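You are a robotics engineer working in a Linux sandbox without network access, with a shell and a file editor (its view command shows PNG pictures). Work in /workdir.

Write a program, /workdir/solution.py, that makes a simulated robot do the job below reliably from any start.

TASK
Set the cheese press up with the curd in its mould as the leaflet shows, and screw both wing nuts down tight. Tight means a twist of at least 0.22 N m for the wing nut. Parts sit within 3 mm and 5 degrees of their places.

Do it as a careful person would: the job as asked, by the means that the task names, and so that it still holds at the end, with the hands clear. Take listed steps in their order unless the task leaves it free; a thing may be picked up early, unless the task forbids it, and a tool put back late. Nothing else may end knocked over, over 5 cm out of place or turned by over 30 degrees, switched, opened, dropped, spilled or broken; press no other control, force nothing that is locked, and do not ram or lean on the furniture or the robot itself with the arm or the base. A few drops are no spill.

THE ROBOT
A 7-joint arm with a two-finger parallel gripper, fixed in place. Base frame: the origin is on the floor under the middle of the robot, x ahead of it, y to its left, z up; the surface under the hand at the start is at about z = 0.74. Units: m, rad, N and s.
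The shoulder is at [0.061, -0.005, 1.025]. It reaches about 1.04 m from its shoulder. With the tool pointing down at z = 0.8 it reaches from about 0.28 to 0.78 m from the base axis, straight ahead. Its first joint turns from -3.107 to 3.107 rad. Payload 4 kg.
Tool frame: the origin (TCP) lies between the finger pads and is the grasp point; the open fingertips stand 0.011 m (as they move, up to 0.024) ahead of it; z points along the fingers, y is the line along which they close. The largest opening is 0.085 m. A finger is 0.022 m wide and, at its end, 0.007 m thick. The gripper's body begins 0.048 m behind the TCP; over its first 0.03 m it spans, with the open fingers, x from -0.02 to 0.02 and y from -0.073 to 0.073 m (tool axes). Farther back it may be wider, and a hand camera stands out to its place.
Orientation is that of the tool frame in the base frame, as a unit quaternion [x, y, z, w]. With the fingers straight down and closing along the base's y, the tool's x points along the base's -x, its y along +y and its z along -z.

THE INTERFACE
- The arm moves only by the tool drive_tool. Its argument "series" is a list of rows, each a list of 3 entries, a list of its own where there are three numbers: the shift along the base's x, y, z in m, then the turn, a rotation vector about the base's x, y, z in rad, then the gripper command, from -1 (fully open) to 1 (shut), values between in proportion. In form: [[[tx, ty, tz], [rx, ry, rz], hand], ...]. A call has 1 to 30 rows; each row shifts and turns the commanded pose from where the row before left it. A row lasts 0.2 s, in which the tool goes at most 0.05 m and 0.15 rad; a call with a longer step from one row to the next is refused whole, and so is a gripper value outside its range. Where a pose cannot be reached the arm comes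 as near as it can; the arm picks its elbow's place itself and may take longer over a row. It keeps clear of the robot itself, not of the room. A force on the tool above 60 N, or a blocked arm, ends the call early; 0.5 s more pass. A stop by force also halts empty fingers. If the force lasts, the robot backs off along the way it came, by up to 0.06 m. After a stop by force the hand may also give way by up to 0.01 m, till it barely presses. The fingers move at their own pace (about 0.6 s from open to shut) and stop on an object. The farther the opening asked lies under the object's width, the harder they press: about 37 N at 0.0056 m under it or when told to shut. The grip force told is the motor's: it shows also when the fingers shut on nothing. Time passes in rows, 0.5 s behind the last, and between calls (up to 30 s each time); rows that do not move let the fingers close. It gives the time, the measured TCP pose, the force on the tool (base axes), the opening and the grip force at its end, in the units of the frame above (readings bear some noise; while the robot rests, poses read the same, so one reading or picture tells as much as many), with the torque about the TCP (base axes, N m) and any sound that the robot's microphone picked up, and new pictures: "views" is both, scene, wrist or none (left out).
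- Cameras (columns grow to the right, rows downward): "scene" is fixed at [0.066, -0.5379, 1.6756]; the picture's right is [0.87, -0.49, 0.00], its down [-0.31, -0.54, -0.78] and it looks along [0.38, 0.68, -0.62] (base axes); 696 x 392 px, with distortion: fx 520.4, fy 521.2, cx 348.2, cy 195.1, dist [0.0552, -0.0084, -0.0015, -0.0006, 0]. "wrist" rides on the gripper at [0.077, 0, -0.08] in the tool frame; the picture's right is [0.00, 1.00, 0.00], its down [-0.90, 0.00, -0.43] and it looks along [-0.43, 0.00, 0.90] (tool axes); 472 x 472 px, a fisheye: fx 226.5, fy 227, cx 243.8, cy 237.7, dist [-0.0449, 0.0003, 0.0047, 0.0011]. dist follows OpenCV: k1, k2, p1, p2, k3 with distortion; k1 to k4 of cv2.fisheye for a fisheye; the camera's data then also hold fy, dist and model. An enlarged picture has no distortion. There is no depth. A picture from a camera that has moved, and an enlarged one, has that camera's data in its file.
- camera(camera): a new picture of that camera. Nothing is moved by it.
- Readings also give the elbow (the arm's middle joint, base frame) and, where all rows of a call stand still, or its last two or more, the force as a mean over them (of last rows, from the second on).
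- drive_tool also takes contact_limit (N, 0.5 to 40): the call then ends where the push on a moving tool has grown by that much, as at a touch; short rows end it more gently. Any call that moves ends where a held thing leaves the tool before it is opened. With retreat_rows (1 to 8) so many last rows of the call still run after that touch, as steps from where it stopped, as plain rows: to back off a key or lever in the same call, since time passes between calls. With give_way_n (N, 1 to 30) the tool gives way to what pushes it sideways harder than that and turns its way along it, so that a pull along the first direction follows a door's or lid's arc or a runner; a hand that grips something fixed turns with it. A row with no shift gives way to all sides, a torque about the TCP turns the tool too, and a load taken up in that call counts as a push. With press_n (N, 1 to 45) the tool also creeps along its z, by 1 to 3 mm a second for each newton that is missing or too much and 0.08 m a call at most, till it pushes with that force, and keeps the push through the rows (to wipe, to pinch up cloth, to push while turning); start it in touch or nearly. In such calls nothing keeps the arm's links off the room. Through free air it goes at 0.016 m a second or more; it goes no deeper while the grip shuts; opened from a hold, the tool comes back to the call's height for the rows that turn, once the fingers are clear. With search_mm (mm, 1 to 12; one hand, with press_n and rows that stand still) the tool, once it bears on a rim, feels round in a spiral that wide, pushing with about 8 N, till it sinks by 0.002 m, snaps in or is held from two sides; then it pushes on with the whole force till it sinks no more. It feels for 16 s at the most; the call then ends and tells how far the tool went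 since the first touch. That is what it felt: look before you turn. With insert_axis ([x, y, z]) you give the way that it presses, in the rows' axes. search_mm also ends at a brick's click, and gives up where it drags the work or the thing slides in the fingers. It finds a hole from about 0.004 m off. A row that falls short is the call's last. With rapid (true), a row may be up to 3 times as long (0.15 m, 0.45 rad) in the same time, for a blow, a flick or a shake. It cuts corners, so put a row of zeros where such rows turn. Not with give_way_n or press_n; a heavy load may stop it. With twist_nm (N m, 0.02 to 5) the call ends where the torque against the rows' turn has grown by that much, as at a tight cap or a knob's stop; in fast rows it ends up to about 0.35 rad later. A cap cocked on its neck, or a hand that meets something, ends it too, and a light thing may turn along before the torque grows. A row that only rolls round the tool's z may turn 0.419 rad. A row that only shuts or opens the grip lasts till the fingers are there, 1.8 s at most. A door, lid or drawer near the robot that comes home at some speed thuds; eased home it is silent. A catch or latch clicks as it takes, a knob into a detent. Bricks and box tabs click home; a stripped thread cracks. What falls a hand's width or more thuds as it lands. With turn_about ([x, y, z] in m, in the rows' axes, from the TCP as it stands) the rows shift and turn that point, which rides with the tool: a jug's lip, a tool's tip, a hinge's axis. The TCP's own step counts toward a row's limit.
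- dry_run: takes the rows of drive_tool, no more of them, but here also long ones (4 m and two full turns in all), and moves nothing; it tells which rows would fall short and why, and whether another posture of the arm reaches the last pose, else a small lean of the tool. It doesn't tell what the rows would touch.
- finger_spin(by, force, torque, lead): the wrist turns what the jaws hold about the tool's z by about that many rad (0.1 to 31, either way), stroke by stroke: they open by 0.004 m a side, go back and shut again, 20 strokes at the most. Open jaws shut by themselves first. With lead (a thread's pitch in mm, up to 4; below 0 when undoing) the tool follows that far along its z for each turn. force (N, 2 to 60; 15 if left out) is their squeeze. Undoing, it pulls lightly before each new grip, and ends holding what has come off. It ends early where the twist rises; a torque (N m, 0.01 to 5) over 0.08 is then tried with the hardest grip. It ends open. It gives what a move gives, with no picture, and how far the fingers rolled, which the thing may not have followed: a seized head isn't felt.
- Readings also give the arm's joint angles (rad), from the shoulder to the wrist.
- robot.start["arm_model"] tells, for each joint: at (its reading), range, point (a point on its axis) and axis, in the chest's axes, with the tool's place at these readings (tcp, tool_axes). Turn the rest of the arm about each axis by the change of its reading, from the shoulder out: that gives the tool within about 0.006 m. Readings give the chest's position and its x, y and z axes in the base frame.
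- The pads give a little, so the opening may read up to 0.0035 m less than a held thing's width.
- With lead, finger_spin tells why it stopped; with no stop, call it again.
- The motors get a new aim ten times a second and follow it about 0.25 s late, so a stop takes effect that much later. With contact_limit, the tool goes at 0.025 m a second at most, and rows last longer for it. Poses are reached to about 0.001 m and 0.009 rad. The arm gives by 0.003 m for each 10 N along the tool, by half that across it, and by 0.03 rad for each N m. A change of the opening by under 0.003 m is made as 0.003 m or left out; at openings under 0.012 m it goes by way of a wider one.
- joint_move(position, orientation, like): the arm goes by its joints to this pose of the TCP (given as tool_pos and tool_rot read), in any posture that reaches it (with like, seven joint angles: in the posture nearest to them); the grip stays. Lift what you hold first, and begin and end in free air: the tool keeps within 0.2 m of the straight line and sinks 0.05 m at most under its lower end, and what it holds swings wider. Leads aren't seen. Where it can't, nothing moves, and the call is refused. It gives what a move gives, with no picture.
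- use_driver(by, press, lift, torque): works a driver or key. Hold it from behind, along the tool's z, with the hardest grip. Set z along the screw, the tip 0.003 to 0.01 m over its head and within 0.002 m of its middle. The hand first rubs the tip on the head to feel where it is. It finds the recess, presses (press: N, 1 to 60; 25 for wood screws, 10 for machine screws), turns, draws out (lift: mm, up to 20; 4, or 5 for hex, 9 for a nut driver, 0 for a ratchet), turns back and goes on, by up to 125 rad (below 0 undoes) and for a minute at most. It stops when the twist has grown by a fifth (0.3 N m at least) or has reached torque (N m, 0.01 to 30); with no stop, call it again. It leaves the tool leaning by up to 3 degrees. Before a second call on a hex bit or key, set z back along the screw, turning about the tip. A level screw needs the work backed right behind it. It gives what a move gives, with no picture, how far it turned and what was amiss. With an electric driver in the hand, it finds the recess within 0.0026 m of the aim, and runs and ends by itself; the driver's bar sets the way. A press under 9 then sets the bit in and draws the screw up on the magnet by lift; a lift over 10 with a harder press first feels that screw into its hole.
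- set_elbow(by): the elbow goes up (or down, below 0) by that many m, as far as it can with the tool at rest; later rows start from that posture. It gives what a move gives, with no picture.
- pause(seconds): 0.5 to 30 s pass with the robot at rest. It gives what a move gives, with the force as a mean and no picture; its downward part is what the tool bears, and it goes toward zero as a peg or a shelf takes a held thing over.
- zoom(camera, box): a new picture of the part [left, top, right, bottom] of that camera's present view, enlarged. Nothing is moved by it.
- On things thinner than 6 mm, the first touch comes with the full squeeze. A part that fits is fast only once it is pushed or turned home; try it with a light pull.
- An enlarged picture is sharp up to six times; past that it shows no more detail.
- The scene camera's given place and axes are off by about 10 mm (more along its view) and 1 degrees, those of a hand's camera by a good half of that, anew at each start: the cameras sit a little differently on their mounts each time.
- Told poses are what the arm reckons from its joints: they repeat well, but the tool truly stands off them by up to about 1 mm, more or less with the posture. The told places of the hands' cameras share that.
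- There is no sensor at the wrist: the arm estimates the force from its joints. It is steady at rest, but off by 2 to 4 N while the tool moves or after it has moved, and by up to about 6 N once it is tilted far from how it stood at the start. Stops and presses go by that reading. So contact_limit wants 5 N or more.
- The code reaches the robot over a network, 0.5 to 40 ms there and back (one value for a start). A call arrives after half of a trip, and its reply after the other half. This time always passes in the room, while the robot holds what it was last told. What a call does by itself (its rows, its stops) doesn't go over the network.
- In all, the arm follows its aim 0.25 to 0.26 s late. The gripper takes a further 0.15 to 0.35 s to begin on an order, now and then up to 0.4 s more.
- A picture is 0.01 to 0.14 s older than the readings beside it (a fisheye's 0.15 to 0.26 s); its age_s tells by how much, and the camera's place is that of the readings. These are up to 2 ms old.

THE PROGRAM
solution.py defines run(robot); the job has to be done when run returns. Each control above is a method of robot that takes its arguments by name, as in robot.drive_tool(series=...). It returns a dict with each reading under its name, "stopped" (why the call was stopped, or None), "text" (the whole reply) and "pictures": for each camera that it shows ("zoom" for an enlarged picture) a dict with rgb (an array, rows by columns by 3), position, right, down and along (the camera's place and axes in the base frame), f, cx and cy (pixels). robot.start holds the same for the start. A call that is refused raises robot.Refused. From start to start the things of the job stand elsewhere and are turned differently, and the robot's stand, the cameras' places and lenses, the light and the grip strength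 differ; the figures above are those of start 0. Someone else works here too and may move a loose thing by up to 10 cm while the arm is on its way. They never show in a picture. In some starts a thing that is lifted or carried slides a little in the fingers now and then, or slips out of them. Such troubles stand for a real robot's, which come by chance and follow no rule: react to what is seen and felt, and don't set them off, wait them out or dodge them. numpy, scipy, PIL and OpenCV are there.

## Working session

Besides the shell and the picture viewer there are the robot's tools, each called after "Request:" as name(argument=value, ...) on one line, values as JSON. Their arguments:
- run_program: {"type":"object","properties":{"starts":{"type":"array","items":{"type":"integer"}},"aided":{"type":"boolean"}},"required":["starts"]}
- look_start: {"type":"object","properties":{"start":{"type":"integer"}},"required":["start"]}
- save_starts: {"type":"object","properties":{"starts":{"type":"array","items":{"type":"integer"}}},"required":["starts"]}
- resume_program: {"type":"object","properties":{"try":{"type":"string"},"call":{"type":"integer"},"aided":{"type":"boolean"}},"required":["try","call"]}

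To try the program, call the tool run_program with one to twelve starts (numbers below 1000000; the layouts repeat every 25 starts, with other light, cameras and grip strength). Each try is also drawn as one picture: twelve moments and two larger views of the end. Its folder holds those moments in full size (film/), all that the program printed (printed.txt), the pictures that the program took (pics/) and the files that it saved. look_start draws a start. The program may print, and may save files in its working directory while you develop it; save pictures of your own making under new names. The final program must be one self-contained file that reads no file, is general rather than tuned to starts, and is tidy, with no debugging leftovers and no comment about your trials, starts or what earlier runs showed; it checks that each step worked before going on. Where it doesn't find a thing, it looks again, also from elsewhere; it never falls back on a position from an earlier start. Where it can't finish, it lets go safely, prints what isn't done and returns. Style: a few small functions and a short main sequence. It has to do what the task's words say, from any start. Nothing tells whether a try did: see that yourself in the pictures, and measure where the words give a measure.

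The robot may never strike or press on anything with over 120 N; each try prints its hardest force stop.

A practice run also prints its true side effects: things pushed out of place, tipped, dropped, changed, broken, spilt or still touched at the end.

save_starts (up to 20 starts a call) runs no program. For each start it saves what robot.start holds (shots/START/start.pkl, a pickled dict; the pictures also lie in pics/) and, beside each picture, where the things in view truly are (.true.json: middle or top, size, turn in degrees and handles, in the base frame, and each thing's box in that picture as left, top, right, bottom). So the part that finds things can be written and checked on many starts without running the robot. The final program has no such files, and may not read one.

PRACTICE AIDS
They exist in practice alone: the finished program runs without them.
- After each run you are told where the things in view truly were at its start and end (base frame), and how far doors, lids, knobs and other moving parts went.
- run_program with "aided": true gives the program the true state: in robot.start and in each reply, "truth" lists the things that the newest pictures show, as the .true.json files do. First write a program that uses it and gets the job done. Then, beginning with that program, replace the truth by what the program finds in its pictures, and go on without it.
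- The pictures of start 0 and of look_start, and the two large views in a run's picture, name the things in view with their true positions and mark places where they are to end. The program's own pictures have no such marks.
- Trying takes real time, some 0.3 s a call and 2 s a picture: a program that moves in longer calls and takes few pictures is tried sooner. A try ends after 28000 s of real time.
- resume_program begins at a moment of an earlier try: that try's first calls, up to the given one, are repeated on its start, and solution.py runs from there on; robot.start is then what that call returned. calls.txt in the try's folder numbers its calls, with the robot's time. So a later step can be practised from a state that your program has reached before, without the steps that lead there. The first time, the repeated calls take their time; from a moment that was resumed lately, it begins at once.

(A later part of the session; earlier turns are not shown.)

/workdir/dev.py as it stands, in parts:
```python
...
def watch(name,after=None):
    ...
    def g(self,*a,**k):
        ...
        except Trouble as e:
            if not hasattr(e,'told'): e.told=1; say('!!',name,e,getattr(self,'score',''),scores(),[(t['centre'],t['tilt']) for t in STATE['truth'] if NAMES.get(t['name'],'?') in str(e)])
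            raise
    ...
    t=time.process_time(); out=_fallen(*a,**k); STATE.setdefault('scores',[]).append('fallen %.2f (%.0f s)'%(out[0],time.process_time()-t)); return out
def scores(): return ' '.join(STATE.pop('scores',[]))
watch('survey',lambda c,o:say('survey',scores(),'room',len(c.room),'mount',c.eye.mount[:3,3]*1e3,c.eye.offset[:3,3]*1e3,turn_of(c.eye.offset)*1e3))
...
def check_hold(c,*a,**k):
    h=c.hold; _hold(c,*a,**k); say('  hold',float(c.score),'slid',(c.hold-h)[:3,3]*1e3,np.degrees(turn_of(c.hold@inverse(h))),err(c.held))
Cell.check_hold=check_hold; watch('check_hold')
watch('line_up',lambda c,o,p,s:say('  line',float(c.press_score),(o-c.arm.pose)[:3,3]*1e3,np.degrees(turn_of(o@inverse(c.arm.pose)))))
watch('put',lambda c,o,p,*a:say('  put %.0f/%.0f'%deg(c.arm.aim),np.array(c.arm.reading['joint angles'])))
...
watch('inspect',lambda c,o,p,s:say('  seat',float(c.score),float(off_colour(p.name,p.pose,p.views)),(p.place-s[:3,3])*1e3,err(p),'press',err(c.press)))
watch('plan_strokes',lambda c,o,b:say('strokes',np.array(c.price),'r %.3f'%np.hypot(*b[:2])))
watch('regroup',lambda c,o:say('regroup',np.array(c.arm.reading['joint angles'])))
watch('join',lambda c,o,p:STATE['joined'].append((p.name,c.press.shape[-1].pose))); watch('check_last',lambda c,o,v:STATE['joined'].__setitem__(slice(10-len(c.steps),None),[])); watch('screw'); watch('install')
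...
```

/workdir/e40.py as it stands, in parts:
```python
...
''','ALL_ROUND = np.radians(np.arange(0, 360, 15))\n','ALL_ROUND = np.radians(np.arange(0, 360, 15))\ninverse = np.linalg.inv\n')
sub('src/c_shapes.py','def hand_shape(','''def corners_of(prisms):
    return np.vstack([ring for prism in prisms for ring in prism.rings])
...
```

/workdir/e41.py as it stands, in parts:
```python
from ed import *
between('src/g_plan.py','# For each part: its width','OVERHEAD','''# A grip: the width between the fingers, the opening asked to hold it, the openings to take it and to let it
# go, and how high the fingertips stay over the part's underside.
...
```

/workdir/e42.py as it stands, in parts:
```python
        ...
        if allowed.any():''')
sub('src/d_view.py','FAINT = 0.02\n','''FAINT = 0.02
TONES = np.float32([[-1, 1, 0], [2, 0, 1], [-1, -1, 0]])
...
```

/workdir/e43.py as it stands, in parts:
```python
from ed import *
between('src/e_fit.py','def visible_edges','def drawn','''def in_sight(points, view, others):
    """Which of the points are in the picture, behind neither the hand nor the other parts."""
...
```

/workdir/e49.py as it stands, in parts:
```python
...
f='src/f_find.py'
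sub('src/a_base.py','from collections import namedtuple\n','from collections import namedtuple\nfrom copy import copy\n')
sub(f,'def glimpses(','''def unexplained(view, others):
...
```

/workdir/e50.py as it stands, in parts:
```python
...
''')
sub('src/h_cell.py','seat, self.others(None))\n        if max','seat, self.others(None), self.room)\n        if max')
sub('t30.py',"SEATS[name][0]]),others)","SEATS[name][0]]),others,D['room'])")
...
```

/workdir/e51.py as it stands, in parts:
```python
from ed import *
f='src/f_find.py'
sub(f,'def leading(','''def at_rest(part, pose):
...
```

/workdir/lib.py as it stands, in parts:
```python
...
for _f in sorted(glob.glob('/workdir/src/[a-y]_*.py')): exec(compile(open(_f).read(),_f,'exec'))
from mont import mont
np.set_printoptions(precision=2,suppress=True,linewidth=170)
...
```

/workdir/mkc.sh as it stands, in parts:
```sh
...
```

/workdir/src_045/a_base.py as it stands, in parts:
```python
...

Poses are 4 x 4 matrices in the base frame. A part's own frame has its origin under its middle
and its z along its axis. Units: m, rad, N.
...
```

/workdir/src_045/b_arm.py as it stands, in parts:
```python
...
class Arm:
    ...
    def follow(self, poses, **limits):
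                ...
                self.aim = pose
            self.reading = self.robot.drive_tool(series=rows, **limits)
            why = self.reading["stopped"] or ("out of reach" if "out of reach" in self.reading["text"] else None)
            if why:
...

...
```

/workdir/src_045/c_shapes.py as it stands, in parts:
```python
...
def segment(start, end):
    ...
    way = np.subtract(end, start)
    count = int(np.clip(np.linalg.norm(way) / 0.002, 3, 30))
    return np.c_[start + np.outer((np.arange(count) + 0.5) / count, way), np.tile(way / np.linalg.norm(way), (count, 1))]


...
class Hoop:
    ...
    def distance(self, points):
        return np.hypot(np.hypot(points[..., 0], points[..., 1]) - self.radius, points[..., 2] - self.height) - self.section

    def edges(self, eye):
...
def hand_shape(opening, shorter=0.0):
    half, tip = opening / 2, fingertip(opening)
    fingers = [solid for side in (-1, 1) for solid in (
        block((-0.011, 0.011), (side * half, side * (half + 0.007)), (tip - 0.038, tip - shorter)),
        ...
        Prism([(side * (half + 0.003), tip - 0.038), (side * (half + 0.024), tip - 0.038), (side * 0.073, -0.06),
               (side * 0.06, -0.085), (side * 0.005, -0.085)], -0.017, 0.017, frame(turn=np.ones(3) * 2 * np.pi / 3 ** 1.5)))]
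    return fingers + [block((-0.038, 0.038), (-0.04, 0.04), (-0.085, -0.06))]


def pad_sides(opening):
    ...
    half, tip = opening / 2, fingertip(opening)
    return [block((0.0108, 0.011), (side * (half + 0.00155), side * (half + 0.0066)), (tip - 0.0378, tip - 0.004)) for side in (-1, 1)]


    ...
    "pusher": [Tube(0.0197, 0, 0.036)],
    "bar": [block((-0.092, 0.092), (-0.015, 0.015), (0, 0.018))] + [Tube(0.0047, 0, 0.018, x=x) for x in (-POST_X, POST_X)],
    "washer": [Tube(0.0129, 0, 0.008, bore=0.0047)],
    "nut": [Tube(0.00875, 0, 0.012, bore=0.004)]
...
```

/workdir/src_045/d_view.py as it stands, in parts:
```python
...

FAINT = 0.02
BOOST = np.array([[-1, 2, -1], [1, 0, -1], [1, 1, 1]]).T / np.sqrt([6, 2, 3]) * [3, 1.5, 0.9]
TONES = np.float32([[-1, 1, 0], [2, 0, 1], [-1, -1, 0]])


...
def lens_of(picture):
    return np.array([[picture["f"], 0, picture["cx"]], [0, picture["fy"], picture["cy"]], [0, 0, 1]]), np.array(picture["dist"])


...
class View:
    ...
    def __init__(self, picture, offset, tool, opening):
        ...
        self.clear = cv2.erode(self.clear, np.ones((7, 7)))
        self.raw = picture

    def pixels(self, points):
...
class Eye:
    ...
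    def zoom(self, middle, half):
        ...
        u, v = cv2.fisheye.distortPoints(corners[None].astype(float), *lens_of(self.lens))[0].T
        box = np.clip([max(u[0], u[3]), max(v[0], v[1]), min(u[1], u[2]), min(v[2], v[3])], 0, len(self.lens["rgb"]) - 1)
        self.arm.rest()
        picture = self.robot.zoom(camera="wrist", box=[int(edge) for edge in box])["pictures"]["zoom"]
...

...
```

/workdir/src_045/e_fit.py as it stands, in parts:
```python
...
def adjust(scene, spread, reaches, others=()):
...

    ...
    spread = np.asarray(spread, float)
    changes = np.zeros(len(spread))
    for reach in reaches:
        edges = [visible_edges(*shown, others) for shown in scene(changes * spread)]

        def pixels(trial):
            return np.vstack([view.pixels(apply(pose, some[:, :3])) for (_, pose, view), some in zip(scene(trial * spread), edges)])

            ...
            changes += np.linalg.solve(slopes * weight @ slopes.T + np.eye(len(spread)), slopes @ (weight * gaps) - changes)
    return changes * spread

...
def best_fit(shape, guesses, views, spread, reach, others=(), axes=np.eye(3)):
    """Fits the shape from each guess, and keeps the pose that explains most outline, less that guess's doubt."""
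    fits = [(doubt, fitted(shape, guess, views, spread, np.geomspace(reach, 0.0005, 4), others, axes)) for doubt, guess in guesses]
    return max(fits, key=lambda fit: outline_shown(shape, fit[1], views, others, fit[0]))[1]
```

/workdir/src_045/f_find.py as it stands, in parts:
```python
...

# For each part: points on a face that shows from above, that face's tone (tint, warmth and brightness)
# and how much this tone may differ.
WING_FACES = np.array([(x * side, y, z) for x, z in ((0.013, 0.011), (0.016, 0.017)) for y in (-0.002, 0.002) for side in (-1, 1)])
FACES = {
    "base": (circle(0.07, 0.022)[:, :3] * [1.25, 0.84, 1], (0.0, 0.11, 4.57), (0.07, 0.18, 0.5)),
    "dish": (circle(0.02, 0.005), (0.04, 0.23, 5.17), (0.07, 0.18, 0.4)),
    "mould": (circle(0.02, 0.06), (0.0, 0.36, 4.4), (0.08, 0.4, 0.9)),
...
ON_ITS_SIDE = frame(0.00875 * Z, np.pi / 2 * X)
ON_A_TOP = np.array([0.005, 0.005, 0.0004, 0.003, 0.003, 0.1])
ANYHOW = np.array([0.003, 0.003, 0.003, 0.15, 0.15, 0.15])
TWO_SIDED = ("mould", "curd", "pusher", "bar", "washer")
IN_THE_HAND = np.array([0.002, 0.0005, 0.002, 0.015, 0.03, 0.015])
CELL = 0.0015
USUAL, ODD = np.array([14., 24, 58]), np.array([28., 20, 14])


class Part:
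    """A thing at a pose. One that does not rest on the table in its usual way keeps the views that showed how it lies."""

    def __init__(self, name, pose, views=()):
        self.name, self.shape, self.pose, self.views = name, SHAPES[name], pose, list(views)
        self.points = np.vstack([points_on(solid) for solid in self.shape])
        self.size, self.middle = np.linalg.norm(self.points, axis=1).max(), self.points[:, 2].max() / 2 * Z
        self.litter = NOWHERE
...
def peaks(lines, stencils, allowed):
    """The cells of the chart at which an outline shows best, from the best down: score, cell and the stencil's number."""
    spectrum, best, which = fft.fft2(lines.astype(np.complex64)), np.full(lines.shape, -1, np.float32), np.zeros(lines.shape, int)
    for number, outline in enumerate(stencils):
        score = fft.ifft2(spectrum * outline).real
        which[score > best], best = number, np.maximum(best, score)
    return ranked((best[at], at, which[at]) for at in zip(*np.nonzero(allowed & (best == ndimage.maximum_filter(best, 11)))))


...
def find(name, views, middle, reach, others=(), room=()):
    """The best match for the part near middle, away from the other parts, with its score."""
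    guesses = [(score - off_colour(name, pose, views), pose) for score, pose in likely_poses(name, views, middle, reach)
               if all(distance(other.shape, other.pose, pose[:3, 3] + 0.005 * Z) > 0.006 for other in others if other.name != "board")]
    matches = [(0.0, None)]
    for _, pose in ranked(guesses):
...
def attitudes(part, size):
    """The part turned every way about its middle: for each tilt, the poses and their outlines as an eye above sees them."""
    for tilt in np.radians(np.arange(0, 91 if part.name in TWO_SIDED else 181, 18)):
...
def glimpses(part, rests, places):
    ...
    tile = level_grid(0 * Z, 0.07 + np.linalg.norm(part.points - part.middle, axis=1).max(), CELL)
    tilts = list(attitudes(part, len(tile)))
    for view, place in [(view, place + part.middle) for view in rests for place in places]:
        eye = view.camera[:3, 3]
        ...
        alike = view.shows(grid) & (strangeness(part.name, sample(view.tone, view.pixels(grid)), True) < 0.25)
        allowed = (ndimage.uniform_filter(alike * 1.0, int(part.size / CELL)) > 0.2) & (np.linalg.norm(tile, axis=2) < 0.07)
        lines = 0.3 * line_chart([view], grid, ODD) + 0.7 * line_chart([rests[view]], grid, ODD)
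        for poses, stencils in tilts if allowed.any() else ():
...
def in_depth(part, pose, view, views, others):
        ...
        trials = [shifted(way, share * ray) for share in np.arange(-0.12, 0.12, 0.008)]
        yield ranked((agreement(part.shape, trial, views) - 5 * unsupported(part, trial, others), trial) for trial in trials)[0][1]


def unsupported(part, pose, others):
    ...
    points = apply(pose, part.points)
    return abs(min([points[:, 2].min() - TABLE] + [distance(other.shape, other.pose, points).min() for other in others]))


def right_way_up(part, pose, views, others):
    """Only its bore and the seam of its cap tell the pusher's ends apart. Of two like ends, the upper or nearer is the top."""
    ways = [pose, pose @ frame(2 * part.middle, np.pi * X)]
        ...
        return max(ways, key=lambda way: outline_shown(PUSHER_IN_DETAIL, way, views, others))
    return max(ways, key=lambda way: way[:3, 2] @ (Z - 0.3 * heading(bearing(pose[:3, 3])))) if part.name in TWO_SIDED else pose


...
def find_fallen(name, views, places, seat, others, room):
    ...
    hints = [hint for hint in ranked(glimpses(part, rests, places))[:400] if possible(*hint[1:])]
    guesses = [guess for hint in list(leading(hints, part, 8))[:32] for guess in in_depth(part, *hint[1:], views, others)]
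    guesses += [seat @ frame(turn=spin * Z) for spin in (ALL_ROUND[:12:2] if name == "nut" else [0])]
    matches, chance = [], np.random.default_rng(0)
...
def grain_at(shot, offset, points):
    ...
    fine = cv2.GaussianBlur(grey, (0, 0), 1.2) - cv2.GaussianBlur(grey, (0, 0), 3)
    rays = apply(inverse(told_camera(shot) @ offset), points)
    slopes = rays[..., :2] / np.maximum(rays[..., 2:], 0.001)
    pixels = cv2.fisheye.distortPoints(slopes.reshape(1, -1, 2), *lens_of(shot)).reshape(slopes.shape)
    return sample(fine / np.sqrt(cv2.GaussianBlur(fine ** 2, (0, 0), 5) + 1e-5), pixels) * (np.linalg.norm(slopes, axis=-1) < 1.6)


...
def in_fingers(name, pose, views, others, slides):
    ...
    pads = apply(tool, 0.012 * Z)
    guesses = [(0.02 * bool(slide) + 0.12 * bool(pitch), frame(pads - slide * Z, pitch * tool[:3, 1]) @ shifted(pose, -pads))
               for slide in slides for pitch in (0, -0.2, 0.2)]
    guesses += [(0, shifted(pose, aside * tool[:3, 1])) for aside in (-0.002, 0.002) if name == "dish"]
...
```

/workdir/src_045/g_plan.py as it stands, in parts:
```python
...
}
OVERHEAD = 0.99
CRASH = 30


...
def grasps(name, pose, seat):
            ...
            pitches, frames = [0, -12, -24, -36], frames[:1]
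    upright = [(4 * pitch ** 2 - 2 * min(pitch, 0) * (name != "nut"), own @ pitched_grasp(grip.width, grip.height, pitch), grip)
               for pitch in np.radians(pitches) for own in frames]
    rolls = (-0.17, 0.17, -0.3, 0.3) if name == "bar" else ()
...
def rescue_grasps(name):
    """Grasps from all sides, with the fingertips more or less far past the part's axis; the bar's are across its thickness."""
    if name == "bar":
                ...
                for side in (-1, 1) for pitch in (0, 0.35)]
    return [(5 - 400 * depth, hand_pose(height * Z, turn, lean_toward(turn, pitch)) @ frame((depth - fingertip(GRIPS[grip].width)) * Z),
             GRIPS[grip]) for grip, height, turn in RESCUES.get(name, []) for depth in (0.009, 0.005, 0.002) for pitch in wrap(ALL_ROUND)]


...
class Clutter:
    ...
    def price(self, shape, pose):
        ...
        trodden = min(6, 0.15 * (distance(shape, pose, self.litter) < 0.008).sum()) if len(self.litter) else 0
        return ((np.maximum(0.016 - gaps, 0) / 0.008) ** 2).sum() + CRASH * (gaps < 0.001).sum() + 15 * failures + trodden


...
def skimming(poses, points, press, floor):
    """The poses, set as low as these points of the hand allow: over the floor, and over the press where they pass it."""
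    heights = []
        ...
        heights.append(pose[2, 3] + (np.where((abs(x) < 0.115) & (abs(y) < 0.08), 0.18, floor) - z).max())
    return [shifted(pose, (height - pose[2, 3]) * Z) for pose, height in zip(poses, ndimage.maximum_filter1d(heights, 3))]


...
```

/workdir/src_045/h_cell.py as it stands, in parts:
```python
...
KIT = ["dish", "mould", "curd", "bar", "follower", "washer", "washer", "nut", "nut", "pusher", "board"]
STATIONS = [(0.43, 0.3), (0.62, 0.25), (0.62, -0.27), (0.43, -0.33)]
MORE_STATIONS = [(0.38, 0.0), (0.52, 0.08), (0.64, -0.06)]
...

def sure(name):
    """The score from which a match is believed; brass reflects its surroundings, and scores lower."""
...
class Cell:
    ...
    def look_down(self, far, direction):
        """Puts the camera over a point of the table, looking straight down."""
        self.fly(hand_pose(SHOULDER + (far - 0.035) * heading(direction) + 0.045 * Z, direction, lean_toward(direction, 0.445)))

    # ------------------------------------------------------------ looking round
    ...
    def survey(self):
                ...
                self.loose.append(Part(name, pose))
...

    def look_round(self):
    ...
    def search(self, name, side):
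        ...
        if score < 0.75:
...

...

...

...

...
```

```bash
cd /workdir && cat > e52.py <<'EOF'
from ed import *
sub('src/a_base.py',
'''Poses are 4 x 4 matrices in the base frame.''','''The hand camera finds each part by laying a drawing of its shape on the edges in the pictures. Each part is
taken, measured in the fingers, lined up with the press, lowered in and looked at in its seat. A part that
has fallen or been moved is searched for again. The nuts are turned with the fingers as a fork.

Poses are 4 x 4 matrices in the base frame.''')
sub('src/b_arm.py',
'''            self.reading = self.robot.drive_tool(series=rows, **limits)
''','''            self.reading = self.robot.drive_tool(series=rows, **limits)
''')
sub('src/c_shapes.py',
'''    count = int(np.clip(np.linalg.norm(way) / 0.002, 3, 30))
    return np.c_[start + np.outer((np.arange(count) + 0.5) / count, way), np.tile(way / np.linalg.norm(way), (count, 1))]
''','''    length = np.linalg.norm(way)
    count = int(np.clip(length / 0.002, 3, 30))
    return np.c_[start + np.outer((np.arange(count) + 0.5) / count, way), np.tile(way / length, (count, 1))]
''',
'''        return np.hypot(np.hypot(points[..., 0], points[..., 1]) - self.radius, points[..., 2] - self.height) - self.section
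''','''        out = np.hypot(points[..., 0], points[..., 1]) - self.radius
        return np.hypot(out, points[..., 2] - self.height) - self.section
''',
'''    half, tip = opening / 2, fingertip(opening)
    fingers = [''','''    """The fingers, their links and the palm, in the tool frame."""
    half, tip = opening / 2, fingertip(opening)
    y_and_z = frame(turn=np.ones(3) * 2 * np.pi / 3 ** 1.5)
    fingers = [''',
'-0.017, 0.017, frame(turn=np.ones(3) * 2 * np.pi / 3 ** 1.5)))]','-0.017, 0.017, y_and_z))]',
'(tip - 0.0378, tip - 0.004)) for side in (-1, 1)]','(tip - 0.0378, tip - 0.004))\n            for side in (-1, 1)]',
'(0, 0.018))] + [Tube(0.0047','(0, 0.018))]\n    + [Tube(0.0047')
sub('src/d_view.py',
'''FAINT = 0.02
BOOST = np.array([[-1, 2, -1], [1, 0, -1], [1, 1, 1]]).T / np.sqrt([6, 2, 3]) * [3, 1.5, 0.9]
TONES = np.float32([[-1, 1, 0], [2, 0, 1], [-1, -1, 0]])
''','''# A tone is tint, warmth and brightness. Toward an edge's contrast, a change of colour counts for more than
# one of brightness, which may be a shadow.
TONES = np.float32([[-1, 1, 0], [2, 0, 1], [-1, -1, 0]])
CONTRAST = np.array([[-1, 2, -1], [1, 0, -1], [1, 1, 1]]).T / np.sqrt([6, 2, 3]) * [3, 1.5, 0.9]
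FAINT = 0.02
''','@ BOOST','@ CONTRAST','        self.raw = picture\n','',
'''    return np.array([[picture["f"], 0, picture["cx"]], [0, picture["fy"], picture["cy"]], [0, 0, 1]]), np.array(picture["dist"])
''','''    matrix = [[picture["f"], 0, picture["cx"]], [0, picture["fy"], picture["cy"]], [0, 0, 1]]
    return np.array(matrix), np.array(picture["dist"])
''',
'''        box = np.clip([max(u[0], u[3]), max(v[0], v[1]), min(u[1], u[2]), min(v[2], v[3])], 0, len(self.lens["rgb"]) - 1)
''','''        last = len(self.lens["rgb"]) - 1
        box = np.clip([max(u[0], u[3]), max(v[0], v[1]), min(u[1], u[2]), min(v[2], v[3])], 0, last)
''')
between('src/e_fit.py','        def pixels(trial):','    return changes * spread','''        def shown(trial):
            return [(some, pose, view) for some, (_, pose, view) in zip(edges, scene(trial * spread))]

        def pixels(trial):
            return np.vstack([view.pixels(apply(pose, some[:, :3])) for some, pose, view in shown(trial)])

        for _ in range(4):
            slopes, now = np.array([pixels(changes + step) for step in 0.01 * unit]), pixels(changes)
            seen = [nearest_edges(*drawing, reach) for drawing in shown(changes)]
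            found, across, weight = (np.concatenate(column) for column in zip(*seen))
            gaps, slopes = ((found - now) * across).sum(axis=1), ((slopes - now) / 0.01 * across).sum(axis=2)
            weight = weight / (1 + (gaps / 0.6) ** 2)
            changes += np.linalg.solve(slopes * weight @ slopes.T + unit, slopes @ (weight * gaps) - changes)
''')
sub('src/e_fit.py','    changes = np.zeros(len(spread))\n','    changes, unit = np.zeros(len(spread)), np.eye(len(spread))\n',
'[visible_edges(*shown, others) for shown in scene(changes * spread)]','[visible_edges(*entry, others) for entry in scene(changes * spread)]',
'''    fits = [(doubt, fitted(shape, guess, views, spread, np.geomspace(reach, 0.0005, 4), others, axes)) for doubt, guess in guesses]
''','''    reaches = np.geomspace(reach, 0.0005, 4)
    fits = [(doubt, fitted(shape, guess, views, spread, reaches, others, axes)) for doubt, guess in guesses]
''')
between('src/f_find.py','# For each part: points on a face','FACES = {','''WING_FACES = np.array([(x * side, y, z) for x, z in ((0.013, 0.011), (0.016, 0.017))
                       for y in (-0.002, 0.002) for side in (-1, 1)])
# For each part: points on a face that shows from above, that face's tone and how much this tone may differ.
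''')
between('src/f_find.py','ON_A_TOP = ','class Part','''TWO_SIDED = ("mould", "curd", "pusher", "bar", "washer")
# How far a fit is expected to shift and turn a rough pose.
ON_A_TOP = np.array([0.005, 0.005, 0.0004, 0.003, 0.003, 0.1])
ON_THE_PRESS = np.array([0.002, 0.002, 0.002, 0.03, 0.03, 0.1])
IN_THE_HAND = np.array([0.002, 0.0005, 0.002, 0.015, 0.03, 0.015])
SLIDING = np.array([0.004, 0.004, 1e-5, 1e-5, 1e-5, 0.04])
ANYHOW = np.array([0.003, 0.003, 0.003, 0.15, 0.15, 0.15])
# A line chart's cell, and the weights of a tone's three parts in it.
CELL = 0.0015
BY_BRIGHTNESS, BY_COLOUR = np.array([14.0, 24, 58]), np.array([28.0, 20, 14])


''')
sub('src/f_find.py','USUAL','BY_BRIGHTNESS','grid, ODD)','grid, BY_COLOUR)',
'"""A thing at a pose. One that does not rest on the table in its usual way keeps the views that showed how it lies."""','"""A thing at a pose. One that does not rest on the table in its usual way keeps the views that show it."""',
'"""The cells of the chart at which an outline shows best, from the best down: score, cell and the stencil\'s number."""','"""The cells at which an outline shows best, from the best down: score, cell and the stencil\'s number."""',
'''    spectrum, best, which = fft.fft2(lines.astype(np.complex64)), np.full(lines.shape, -1, np.float32), np.zeros(lines.shape, int)
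''','''    spectrum = fft.fft2(lines.astype(np.complex64))
    best, which = np.full(lines.shape, -1, np.float32), np.zeros(lines.shape, int)
''',
'''    return ranked((best[at], at, which[at]) for at in zip(*np.nonzero(allowed & (best == ndimage.maximum_filter(best, 11)))))
''','''    tops = allowed & (best == ndimage.maximum_filter(best, 11))
    return ranked((best[at], at, which[at]) for at in zip(*np.nonzero(tops)))
''',
'''    guesses = [(score - off_colour(name, pose, views), pose) for score, pose in likely_poses(name, views, middle, reach)
               if all(distance(other.shape, other.pose, pose[:3, 3] + 0.005 * Z) > 0.006 for other in others if other.name != "board")]
''','''    def free(place):
        return all(distance(other.shape, other.pose, place) > 0.006 for other in others if other.name != "board")

    guesses = [(score - off_colour(name, pose, views), pose) for score, pose in likely_poses(name, views, middle, reach)
               if free(pose[:3, 3] + 0.005 * Z)]
''',
'"""The part turned every way about its middle: for each tilt, the poses and their outlines as an eye above sees them."""','"""The part turned every way about its middle: for each tilt, the poses and their outlines from above."""',
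'''        allowed = (ndimage.uniform_filter(alike * 1.0, int(part.size / CELL)) > 0.2) & (np.linalg.norm(tile, axis=2) < 0.07)
''','''        allowed = inner & (ndimage.uniform_filter(alike * 1.0, int(part.size / CELL)) > 0.2)
''','''    tilts = list(attitudes(part, len(tile)))
''','''    tilts, inner = list(attitudes(part, len(tile))), np.linalg.norm(tile, axis=2) < 0.07
''',
'''        yield ranked((agreement(part.shape, trial, views) - 5 * unsupported(part, trial, others), trial) for trial in trials)[0][1]
''','''        yield max(trials, key=lambda trial: agreement(part.shape, trial, views) - 5 * unsupported(part, trial, others))
''',
'''    return abs(min([points[:, 2].min() - TABLE] + [distance(other.shape, other.pose, points).min() for other in others]))
''','''    gaps = [distance(other.shape, other.pose, points).min() for other in others]
    return abs(min(gaps + [points[:, 2].min() - TABLE]))
''',
'"""Only its bore and the seam of its cap tell the pusher\'s ends apart. Of two like ends, the upper or nearer is the top."""','"""Its bore and its seam tell the pusher\'s ends apart. Of two like ends, the upper or nearer one is the top."""',
'''    return max(ways, key=lambda way: way[:3, 2] @ (Z - 0.3 * heading(bearing(pose[:3, 3])))) if part.name in TWO_SIDED else pose
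''','''    up = Z - 0.3 * heading(bearing(pose[:3, 3]))
    return max(ways, key=lambda way: way[:3, 2] @ up) if part.name in TWO_SIDED else pose
''',
'''    guesses = [guess for hint in list(leading(hints, part, 8))[:32] for guess in in_depth(part, *hint[1:], views, others)]
''','''    hints = list(leading(hints, part, 8))[:32]
    guesses = [guess for hint in hints for guess in in_depth(part, *hint[1:], views, others)]
''',
'''    return sample(fine / np.sqrt(cv2.GaussianBlur(fine ** 2, (0, 0), 5) + 1e-5), pixels) * (np.linalg.norm(slopes, axis=-1) < 1.6)
''','''    return sample(fine, pixels) * (np.linalg.norm(slopes, axis=-1) < 1.6)
''','''    rays = apply(inverse(told_camera(shot) @ offset), points)
''','''    fine /= np.sqrt(cv2.GaussianBlur(fine ** 2, (0, 0), 5) + 1e-5)
    rays = apply(inverse(told_camera(shot) @ offset), points)
''',
'0.12 * bool(pitch), frame(pads','0.12 * bool(pitch),\n                frame(pads')
sub('src/g_plan.py',
'(name != "nut"), own @ pitched_grasp','(name != "nut"),\n                own @ pitched_grasp',
'"""Grasps from all sides, with the fingertips more or less far past the part\'s axis; the bar\'s are across its thickness."""','"""Grasps from all sides, with the fingertips more or less far past the axis; the bar is taken by its faces."""',
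'''    return [(5 - 400 * depth, hand_pose(height * Z, turn, lean_toward(turn, pitch)) @ frame((depth - fingertip(GRIPS[grip].width)) * Z),
             GRIPS[grip]) for grip, height, turn in RESCUES.get(name, []) for depth in (0.009, 0.005, 0.002) for pitch in wrap(ALL_ROUND)]
''','''    sides = [(hand_pose(height * Z, turn, lean_toward(turn, pitch)), GRIPS[grip])
             for grip, height, turn in RESCUES.get(name, []) for pitch in wrap(ALL_ROUND)]
    return [(5 - 400 * depth, pose @ frame((depth - fingertip(grip.width)) * Z), grip)
            for depth in (0.009, 0.005, 0.002) for pose, grip in sides]
''',
'''        return ((np.maximum(0.016 - gaps, 0) / 0.008) ** 2).sum() + CRASH * (gaps < 0.001).sum() + 15 * failures + trodden
''','''        crowding = ((np.maximum(0.016 - gaps, 0) / 0.008) ** 2).sum() + CRASH * (gaps < 0.001).sum()
        return crowding + 15 * failures + trodden
''',
'"""The poses, set as low as these points of the hand allow: over the floor, and over the press where they pass it."""','"""The poses, set so low that these points of the hand just clear the floor, and the press where they pass it."""',
'''    return [shifted(pose, (height - pose[2, 3]) * Z) for pose, height in zip(poses, ndimage.maximum_filter1d(heights, 3))]
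''','''    heights = ndimage.maximum_filter1d(heights, 3)
    return [shifted(pose, (height - pose[2, 3]) * Z) for pose, height in zip(poses, heights)]
''',
'''OVERHEAD = 0.99
CRASH = 30
''','''# The height at which the empty hand travels, and the price of a pose at which it would hit something.
OVERHEAD = 0.99
CRASH = 30
''')
between('src/h_cell.py','STATIONS = [','def sure','''# Where the table is looked at from: the distance from the shoulder, and the turn away from the press.
STATIONS = [(0.43, 0.3), (0.62, 0.25), (0.62, -0.27), (0.43, -0.33)]
MORE_STATIONS = [(0.38, 0.0), (0.52, 0.08), (0.64, -0.06)]
# The fork's opening, the turn that it has before it meets the wings, and a tight nut's height over the table.
FORK, PLAY, TIGHT = 0.022, 0.65, 0.141
# The price of laying a part down once more.
AWKWARD = 3


''')
sub('src/h_cell.py',
'''        self.fly(hand_pose(SHOULDER + (far - 0.035) * heading(direction) + 0.045 * Z, direction, lean_toward(direction, 0.445)))
''','''        place = SHOULDER + (far - 0.035) * heading(direction) + 0.045 * Z
        self.fly(hand_pose(place, direction, lean_toward(direction, 0.445)))
''',
'''        self.places = [np.r_[part.place[:2], TABLE] for part in self.loose if part.name in ("pusher", "follower", "bar", "mould", "dish")]
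''','''        large = ("dish", "mould", "follower", "pusher", "bar")
        self.places = [np.r_[part.place[:2], TABLE] for part in self.loose if part.name in large]
''',
'''            places = [place for place in level_grid(self.press.place + 0.003 * Z, 0.45, 0.1).reshape(-1, 3) if in_the_open(place, views, self.room)]
''','''            table = level_grid(self.press.place + 0.003 * Z, 0.45, 0.1).reshape(-1, 3)
            places = [place for place in table if in_the_open(place, views, self.room)]
''',
'''                pose = best_fit(part.shape, [(0, part.pose)], showing(part.views, part.name, part.pose) + [view], ANYHOW, 0.002, others)
''','''                views = showing(part.views, part.name, part.pose) + [view]
                pose = best_fit(part.shape, [(0, part.pose)], views, ANYHOW, 0.002, others)
''',
'"""A free spot on the table from which a fallen part, or a nut that lies awkwardly, is easier to put on; or None."""','"""A free spot from which a fallen part, or a nut that lies awkwardly, is easier to put on; or None."""',
'''        rests += [[frame(turn=yaw * Z) for yaw in (ALL_ROUND[:12:2] if part.name in TURNS else [0])]] if part.views else []
''','''        if part.views:
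            rests.append([frame(turn=yaw * Z) for yaw in (ALL_ROUND[:12:2] if part.name in TURNS else [0])])
''',
'''                choices = sorted(((self.plan_take(part, seat, spot)[0], spot) for spot in spots), key=lambda choice: choice[0])
                best = least([best] + [(price + self.plan_take(part, spot)[0] / 4, spot) for price, spot in choices[:3]])
''','''                choices = [(self.plan_take(part, seat, spot)[0], spot) for spot in spots]
                for price, spot in sorted(choices, key=lambda choice: choice[0])[:3]:
                    best = least([best, (price + self.plan_take(part, spot)[0] / 4, spot)])
''',
'"""Measures how the part sits in the fingers, where it may have slid unless the grip is fresh; notices if it is gone."""','"""Measures how the part sits in the fingers, where it may have slid since; notices if it is gone."""',
'''        return carried(part.name, part.pose, press @ inverse(self.press.pose) @ self.seat(part.name, side)) @ views[0].tool
''','''        seat = press @ inverse(self.press.pose) @ self.seat(part.name, side)
        return carried(part.name, part.pose, seat) @ views[0].tool
''',
'''        guesses = [(0.05 * bool(rise), shifted(self.press.pose @ before @ part.pose, rise * Z)) for rise in (0, -0.006, 0.006)]
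''','''        expected = self.press.pose @ before @ part.pose
        guesses = [(0.05 * bool(rise), shifted(expected, rise * Z)) for rise in (0, -0.006, 0.006)]
''',
'"""A part that fell may have knocked the dish or the empty mould from its seat; then that step is to be done again."""','"""A falling part may knock the dish or the empty mould from its seat; then that step is to be done again."""',
'''            if not self.arm.follow([fork(at) for at in np.linspace(yaw, end, int((yaw - end) / 0.13) + 2)[1:]], twist_nm=0.3):
''','''            sweep = np.linspace(yaw, end, int((yaw - end) / 0.13) + 2)[1:]
            if not self.arm.follow([fork(at) for at in sweep], twist_nm=0.3):
''',
'"""Turns the nut, half a turn a stroke, with the fingers as a fork round its boss; returns whether it holds firm."""','"""Turns the nut, half a turn a stroke, with the fork round its boss; returns whether it holds firm."""',
'"""Takes a part of that name, unless it has fallen into its seat. One that lies awkwardly is first laid otherwise."""','"""Takes a part, unless it has fallen into its seat. One that lies awkwardly is first laid otherwise."""',
'''            say("  gentle", opening * 1e3, self.arm.reading["width"] * 1e3, [bool(x) for x in slips], forces)
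''','',
'        self.score = score\n','','        self.price = best\n','',
'''        self.press_score = agreement(self.press.shape, press, views, [part])
        if self.press_score < self.least_score:
''','''        if agreement(self.press.shape, press, views, [part]) < self.least_score:
''',
'''        self.score = match_score(part.name, part.pose, part.views, [self.press])
        if self.score < 0.7 * sure(part.name):
''','''        if match_score(part.name, part.pose, part.views, [self.press]) < 0.7 * sure(part.name):
''',
'''    except Trouble as trouble:
        print(f"Stopped''','''    except (Trouble, robot.Refused) as trouble:
        print(f"Stopped''',
'''        cell.withdraw()
    except Trouble as trouble:
''','''        insist(cell.withdraw)
    except (Trouble, robot.Refused) as trouble:
''')
sub('lib.py','from mont import mont','''_vi=View.__init__
def _init(s,p,*a): _vi(s,p,*a); s.raw=p
View.__init__=_init
from mont import mont''')
sub('dev.py',"getattr(self,'score','')","STATE.get('score','')","float(c.score),'slid'","STATE['hscore'],'slid'","float(c.press_score)","STATE['score']","float(c.score)","STATE['score']",
"watch('plan_strokes',lambda c,o,b:say('strokes',np.array(c.price),'r %.3f'%np.hypot(*b[:2])))\n","",
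"def scores():","""_agree=agreement
def agreement(*a,**k):
    STATE['score']=float(_agree(*a,**k)); return STATE['score']
_inf=in_fingers
def in_fingers(*a,**k):
    out=_inf(*a,**k); STATE['hscore']=float(out[1]); return out
def scores():""")
EOF
python3 e52.py && awk 'length>120 {print FILENAME":"FNR": "$0}' src/*.py; cat > mkf.sh <<'EOF'
#!/bin/sh
cd /workdir; cat src/[a-y]_*.py > solution.py; python3 -m py_compile solution.py
EOF
chmod +x mkf.sh; ./mkf.sh; grep -n 'say(\|\.raw\|\.score\|open(' solution.py; wc -l solution.py
```

```text
src/f_find.py:98:     found = peaks(line_chart(views, grid, BY_BRIGHTNESS), stencils, np.linalg.norm(grid[..., :2] - middle[:2], axis=2) < reach)
712:def in_the_open(place, views, room):
728:        if near and in_the_open(pose[:3, 3], near, room):
843:        return seen and unsupported(part, pose, others) < 0.025 and in_the_open(pose[:3, 3], [view], room)
1355:            places = [place for place in table if in_the_open(place, views, self.room)]
1758 solution.py
```

```bash
cd /workdir && python3 - <<'EOF'
from ed import *
sub('src/f_find.py','''    found = peaks(line_chart(views, grid, BY_BRIGHTNESS), stencils, np.linalg.norm(grid[..., :2] - middle[:2], axis=2) < reach)
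''','''    within = np.linalg.norm(grid[..., :2] - middle[:2], axis=2) < reach
    found = peaks(line_chart(views, grid, BY_BRIGHTNESS), stencils, within)
''')
EOF
./mkc.sh "washer nut" 0.5 "[.4,.35,.25]"
```

```text
(no output)
```

Request:
run_program(starts=[126,128,130,132], aided=true)

```text
start 126: the program ran to its end; ended at 2451 s after 1125 calls; force stops 0; side effects: none; picture: runs/046_start126/film.png
truly, at the start (base frame, m): press base middle [0.637, 0.363, 0.816], turned 64.0 degrees; whey dish middle [0.66, 0.55, 0.751], turned -90.0 degrees; cheese mould middle [0.539, 0.526, 0.77], turned -83.0 degrees; curd middle [0.67, 0.656, 0.759], turned 80.0 degrees; follower disc middle [0.659, 0.133, 0.758], turned 127.0 degrees; pusher block middle [0.584, 0.18, 0.758], turned -98.0 degrees; press bar middle [0.432, 0.361, 0.749], turned -117.0 degrees; thick washer middle [0.496, 0.132, 0.744], turned -12.0 degrees; thick washer middle [0.384, 0.215, 0.744], turned -92.0 degrees; wing nut middle [0.473, 0.225, 0.748], turned 165.0 degrees; wing nut middle [0.427, 0.103, 0.748], turned -147.0 degrees; tea towel middle [0.57, -0.057, 0.76], its own corners [[0.41, -0.069, 0.741], [0.56, -0.119, 0.741], [0.665, 0.028, 0.741], [0.613, -0.011, 0.768]], 20% lying open
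truly, at the end (base frame, m): press base middle [0.636, 0.356, 0.816], turned 62.0 degrees; whey dish middle [0.637, 0.356, 0.773], turned -176.0 degrees; cheese mould middle [0.636, 0.355, 0.799], turned -16.0 degrees; follower disc middle [0.636, 0.356, 0.825], turned 175.0 degrees; pusher block middle [0.637, 0.356, 0.837], turned -81.0 degrees; press bar middle [0.636, 0.356, 0.864], turned -118.0 degrees; thick washer middle [0.67, 0.42, 0.877], turned -78.0 degrees; thick washer middle [0.602, 0.292, 0.877], turned -135.0 degrees; wing nut middle [0.602, 0.293, 0.892], turned -7.0 degrees; wing nut middle [0.669, 0.42, 0.892], turned 89.0 degrees; cheese press leaflet middle [0.854, 0.373, 0.873], turned -90.0 degrees; curd board middle [0.433, 0.55, 0.744], turned 90.0 degrees
truly, parts that move: blue mailer left inner wall turns from 90 (shut) to 0 (open) degrees: -0 at the start, -0 to -0 on the way, -0 at the end; blue mailer left wall top turns from 90 (shut) to 0 (open) degrees: -0 at the start, -0 to -0 on the way, -0 at the end
the dish has left the fingers; trying again
the washer has left the fingers; trying again
the washer has left the fingers; trying again
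the washer has left the fingers; trying again
the washer has left the fingers; trying again
the nut has left the fingers; trying again
the nut has left the fingers; trying again
the nut has left the fingers; trying again
the nut has left the fingers; trying again
The press is set up and both wing nuts are tight.
cpu 1235

start 128: the program ran to its end; ended at 2535 s after 1131 calls; force stops 0; side effects: none; picture: runs/046_start128/film.png
truly, at the start (base frame, m): press base middle [0.538, 0.273, 0.816], turned -95.0 degrees; whey dish middle [0.722, 0.544, 0.751], turned 171.0 degrees; cheese mould middle [0.527, 0.547, 0.77], turned 35.0 degrees; curd middle [0.408, 0.247, 0.759], turned -4.0 degrees; follower disc middle [0.602, 0.125, 0.758], turned -12.0 degrees; pusher block middle [0.498, 0.098, 0.758], turned -154.0 degrees; press bar middle [0.347, 0.247, 0.749], turned 92.0 degrees; thick washer middle [0.654, 0.195, 0.744], turned -173.0 degrees; thick washer middle [0.446, 0.024, 0.744], turned 180.0 degrees; wing nut middle [0.414, 0.16, 0.748], turned -100.0 degrees; wing nut middle [0.542, 0.03, 0.748], turned -133.0 degrees; curd board middle [0.383, 0.45, 0.744], turned 90.0 degrees
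truly, at the end (base frame, m): press base middle [0.538, 0.273, 0.816], turned -95.0 degrees; whey dish middle [0.537, 0.274, 0.773], turned 104.0 degrees; cheese mould middle [0.536, 0.275, 0.799], turned 64.0 degrees; curd middle [0.537, 0.274, 0.788], turned -71.0 degrees; follower disc middle [0.536, 0.275, 0.825], turned 28.0 degrees; pusher block middle [0.536, 0.276, 0.837], turned 15.0 degrees; press bar middle [0.537, 0.273, 0.864], turned 85.0 degrees; thick washer middle [0.532, 0.201, 0.877], turned -155.0 degrees; thick washer middle [0.543, 0.344, 0.877], turned 40.0 degrees; wing nut middle [0.544, 0.345, 0.892], turned 12.0 degrees; wing nut middle [0.532, 0.201, 0.892], turned -170.0 degrees; cheese press leaflet middle [0.786, 0.24, 0.873], turned -90.0 degrees; curd board middle [0.383, 0.45, 0.744], turned 90.0 degrees
truly, parts that move: blue mailer left inner wall turns from 90 (shut) to 0 (open) degrees: -0 at the start, -0 to -0 on the way, -0 at the end; blue mailer left wall top turns from 90 (shut) to 0 (open) degrees: -0 at the start, -0 to -0 on the way, -0 at the end
the dish has left the fingers; trying again
the pusher has left the fingers; trying again
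the pusher has left the fingers; trying again
the washer has left the fingers; trying again
the washer has left the fingers; trying again
the washer has left the fingers; trying again
the washer has left the fingers; trying again
the nut has left the fingers; trying again
the nut has left the fingers; trying again
The press is set up and both wing nuts are tight.
cpu 854

start 130: the program ran to its end; ended at 2122 s after 955 calls; force stops 0; side effects: none; picture: runs/046_start130/film.png
truly, at the start (base frame, m): press base middle [0.552, 0.416, 0.816], turned -86.0 degrees; whey dish middle [0.594, 0.608, 0.751], turned -101.0 degrees; cheese mould middle [0.48, 0.621, 0.77], turned 95.0 degrees; curd middle [0.402, 0.345, 0.759], turned 0.0 degrees; follower disc middle [0.636, 0.208, 0.758], turned -91.0 degrees; pusher block middle [0.446, 0.181, 0.758], turned 60.0 degrees; press bar middle [0.47, 0.261, 0.749], turned -173.0 degrees; thick washer middle [0.419, 0.474, 0.744], turned -128.0 degrees; thick washer middle [0.609, 0.281, 0.744], turned 127.0 degrees; wing nut middle [0.368, 0.181, 0.748], turned 87.0 degrees; wing nut middle [0.406, 0.124, 0.748], turned 167.0 degrees; tea towel middle [0.52, -0.007, 0.76], its own corners [[0.36, -0.019, 0.741], [0.51, -0.069, 0.741], [0.615, 0.078, 0.741], [0.563, 0.039, 0.768]], 20% lying open; fudge box middle [0.635, -0.195, 0.75], turned -2.0 degrees; blue mailer left inner wall middle [0.459, -0.203, 0.741], turned to -0.0 degrees (shut 90.0, open 0.0); blue mailer left wall top middle [0.459, -0.238, 0.741], turned to -0.0 degrees (shut 90.0, open 0.0); blue mailer left outer wall middle [0.459, -0.274, 0.741], turned to -0.0 degrees (shut 90.0, open 0.0)
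truly, at the end (base frame, m): press base middle [0.595, 0.441, 0.816], turned -120.0 degrees; whey dish middle [0.595, 0.442, 0.773], turned -159.0 degrees; cheese mould middle [0.596, 0.443, 0.799], turned -67.0 degrees; follower disc middle [0.596, 0.443, 0.825], turned -111.0 degrees; pusher block middle [0.596, 0.443, 0.837], turned -46.0 degrees; press bar middle [0.595, 0.44, 0.864], turned -120.0 degrees; thick washer middle [0.632, 0.504, 0.877], turned 159.0 degrees; thick washer middle [0.559, 0.379, 0.877], turned -91.0 degrees; wing nut middle [0.559, 0.379, 0.892], turned 141.0 degrees; wing nut middle [0.631, 0.504, 0.892], turned 74.0 degrees; cheese press leaflet middle [0.798, 0.43, 0.873], turned -90.0 degrees; curd board middle [0.383, 0.6, 0.744], turned 90.0 degrees
truly, parts that move: blue mailer left inner wall turns from 90 (shut) to 0 (open) degrees: -0 at the start, -0 to -0 on the way, -0 at the end; blue mailer left wall top turns from 90 (shut) to 0 (open) degrees: -0 at the start, -0 to -0 on the way, -0 at the end; blue mailer left outer wall turns from 90 (shut) to 0 (open) degrees: -0 at the start, -0 to -0 on the way, -0 at the end
the curd has left the fingers; trying again
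the follower has left the fingers; trying again
the washer has left the fingers; trying again
the washer has left the fingers; trying again
the nut has left the fingers; trying again
the nut is not on the press; trying again
the arm stopped: stopped in row 11: the arm was blocked; the commanded pose is now the measured one; trying again
the arm stopped: stopped in row 1: the force on the tool changed by as much as was asked; the commanded pose now lies on the row's line, as far along as the tool got; trying again
The press is set up and both wing nuts are tight.
cpu 558

start 132: the program ran to its end; ended at 1946 s after 980 calls; force stops 0; side effects: none; picture: runs/046_start132/film.png
truly, at the start (base frame, m): press base middle [0.585, 0.269, 0.816], turned -87.0 degrees; whey dish middle [0.595, 0.48, 0.751], turned -101.0 degrees; cheese mould middle [0.455, 0.545, 0.77], turned -12.0 degrees; curd middle [0.439, 0.459, 0.764], turned 48.0 degrees; follower disc middle [0.608, 0.076, 0.758], turned -169.0 degrees; pusher block middle [0.632, -0.007, 0.758], turned -140.0 degrees; press bar middle [0.398, 0.298, 0.749], turned -61.0 degrees; thick washer middle [0.433, 0.094, 0.744], turned -145.0 degrees; thick washer middle [0.454, 0.036, 0.744], turned -26.0 degrees; wing nut middle [0.495, 0.121, 0.748], turned -165.0 degrees; wing nut middle [0.535, 0.044, 0.748], turned -70.0 degrees; curd board middle [0.383, 0.45, 0.744], turned 90.0 degrees
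truly, at the end (base frame, m): press base middle [0.585, 0.269, 0.816], turned -87.0 degrees; whey dish middle [0.584, 0.269, 0.773], turned -159.0 degrees; cheese mould middle [0.584, 0.269, 0.799], turned 112.0 degrees; follower disc middle [0.584, 0.269, 0.825], turned 118.0 degrees; pusher block middle [0.584, 0.269, 0.837], turned 147.0 degrees; press bar middle [0.584, 0.268, 0.864], turned 93.0 degrees; thick washer middle [0.588, 0.197, 0.877], turned 153.0 degrees; thick washer middle [0.582, 0.341, 0.877], turned 33.0 degrees; wing nut middle [0.532, 0.14, 0.748], turned 81.0 degrees; wing nut middle [0.535, 0.044, 0.748], turned -70.0 degrees; cheese press leaflet middle [0.789, 0.268, 0.873], turned -89.0 degrees; tea towel middle [0.52, -0.157, 0.76], its own corners [[0.36, -0.169, 0.741], [0.51, -0.219, 0.741], [0.615, -0.072, 0.741], [0.563, -0.111, 0.768]], 20% lying open; curd board middle [0.389, 0.459, 0.744], turned 91.0 degrees
truly, parts that move: blue mailer left inner wall turns from 90 (shut) to 0 (open) degrees: -0 at the start, -0 to -0 on the way, -0 at the end; blue mailer left wall top turns from 90 (shut) to 0 (open) degrees: -0 at the start, -0 to -0 on the way, -0 at the end
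the washer has left the fingers; trying again
the washer has left the fingers; trying again
the washer has left the fingers; trying again
the nut has left the fingers; trying again
the nut has left the fingers; trying again
the nut has left the fingers; trying again
the nut has left the fingers; trying again
the nut has left the fingers; trying again
the nut has left the fingers; trying again
the nut has left the fingers; trying again
the nut has left the fingers; trying again
the nut has left the fingers; trying again
the nut has left the fingers; trying again
the nut has left the fingers; trying again
the nut has left the fingers; trying again
Stopped: the same step failed again and again. Not done: nut, nut.
cpu 1419
```

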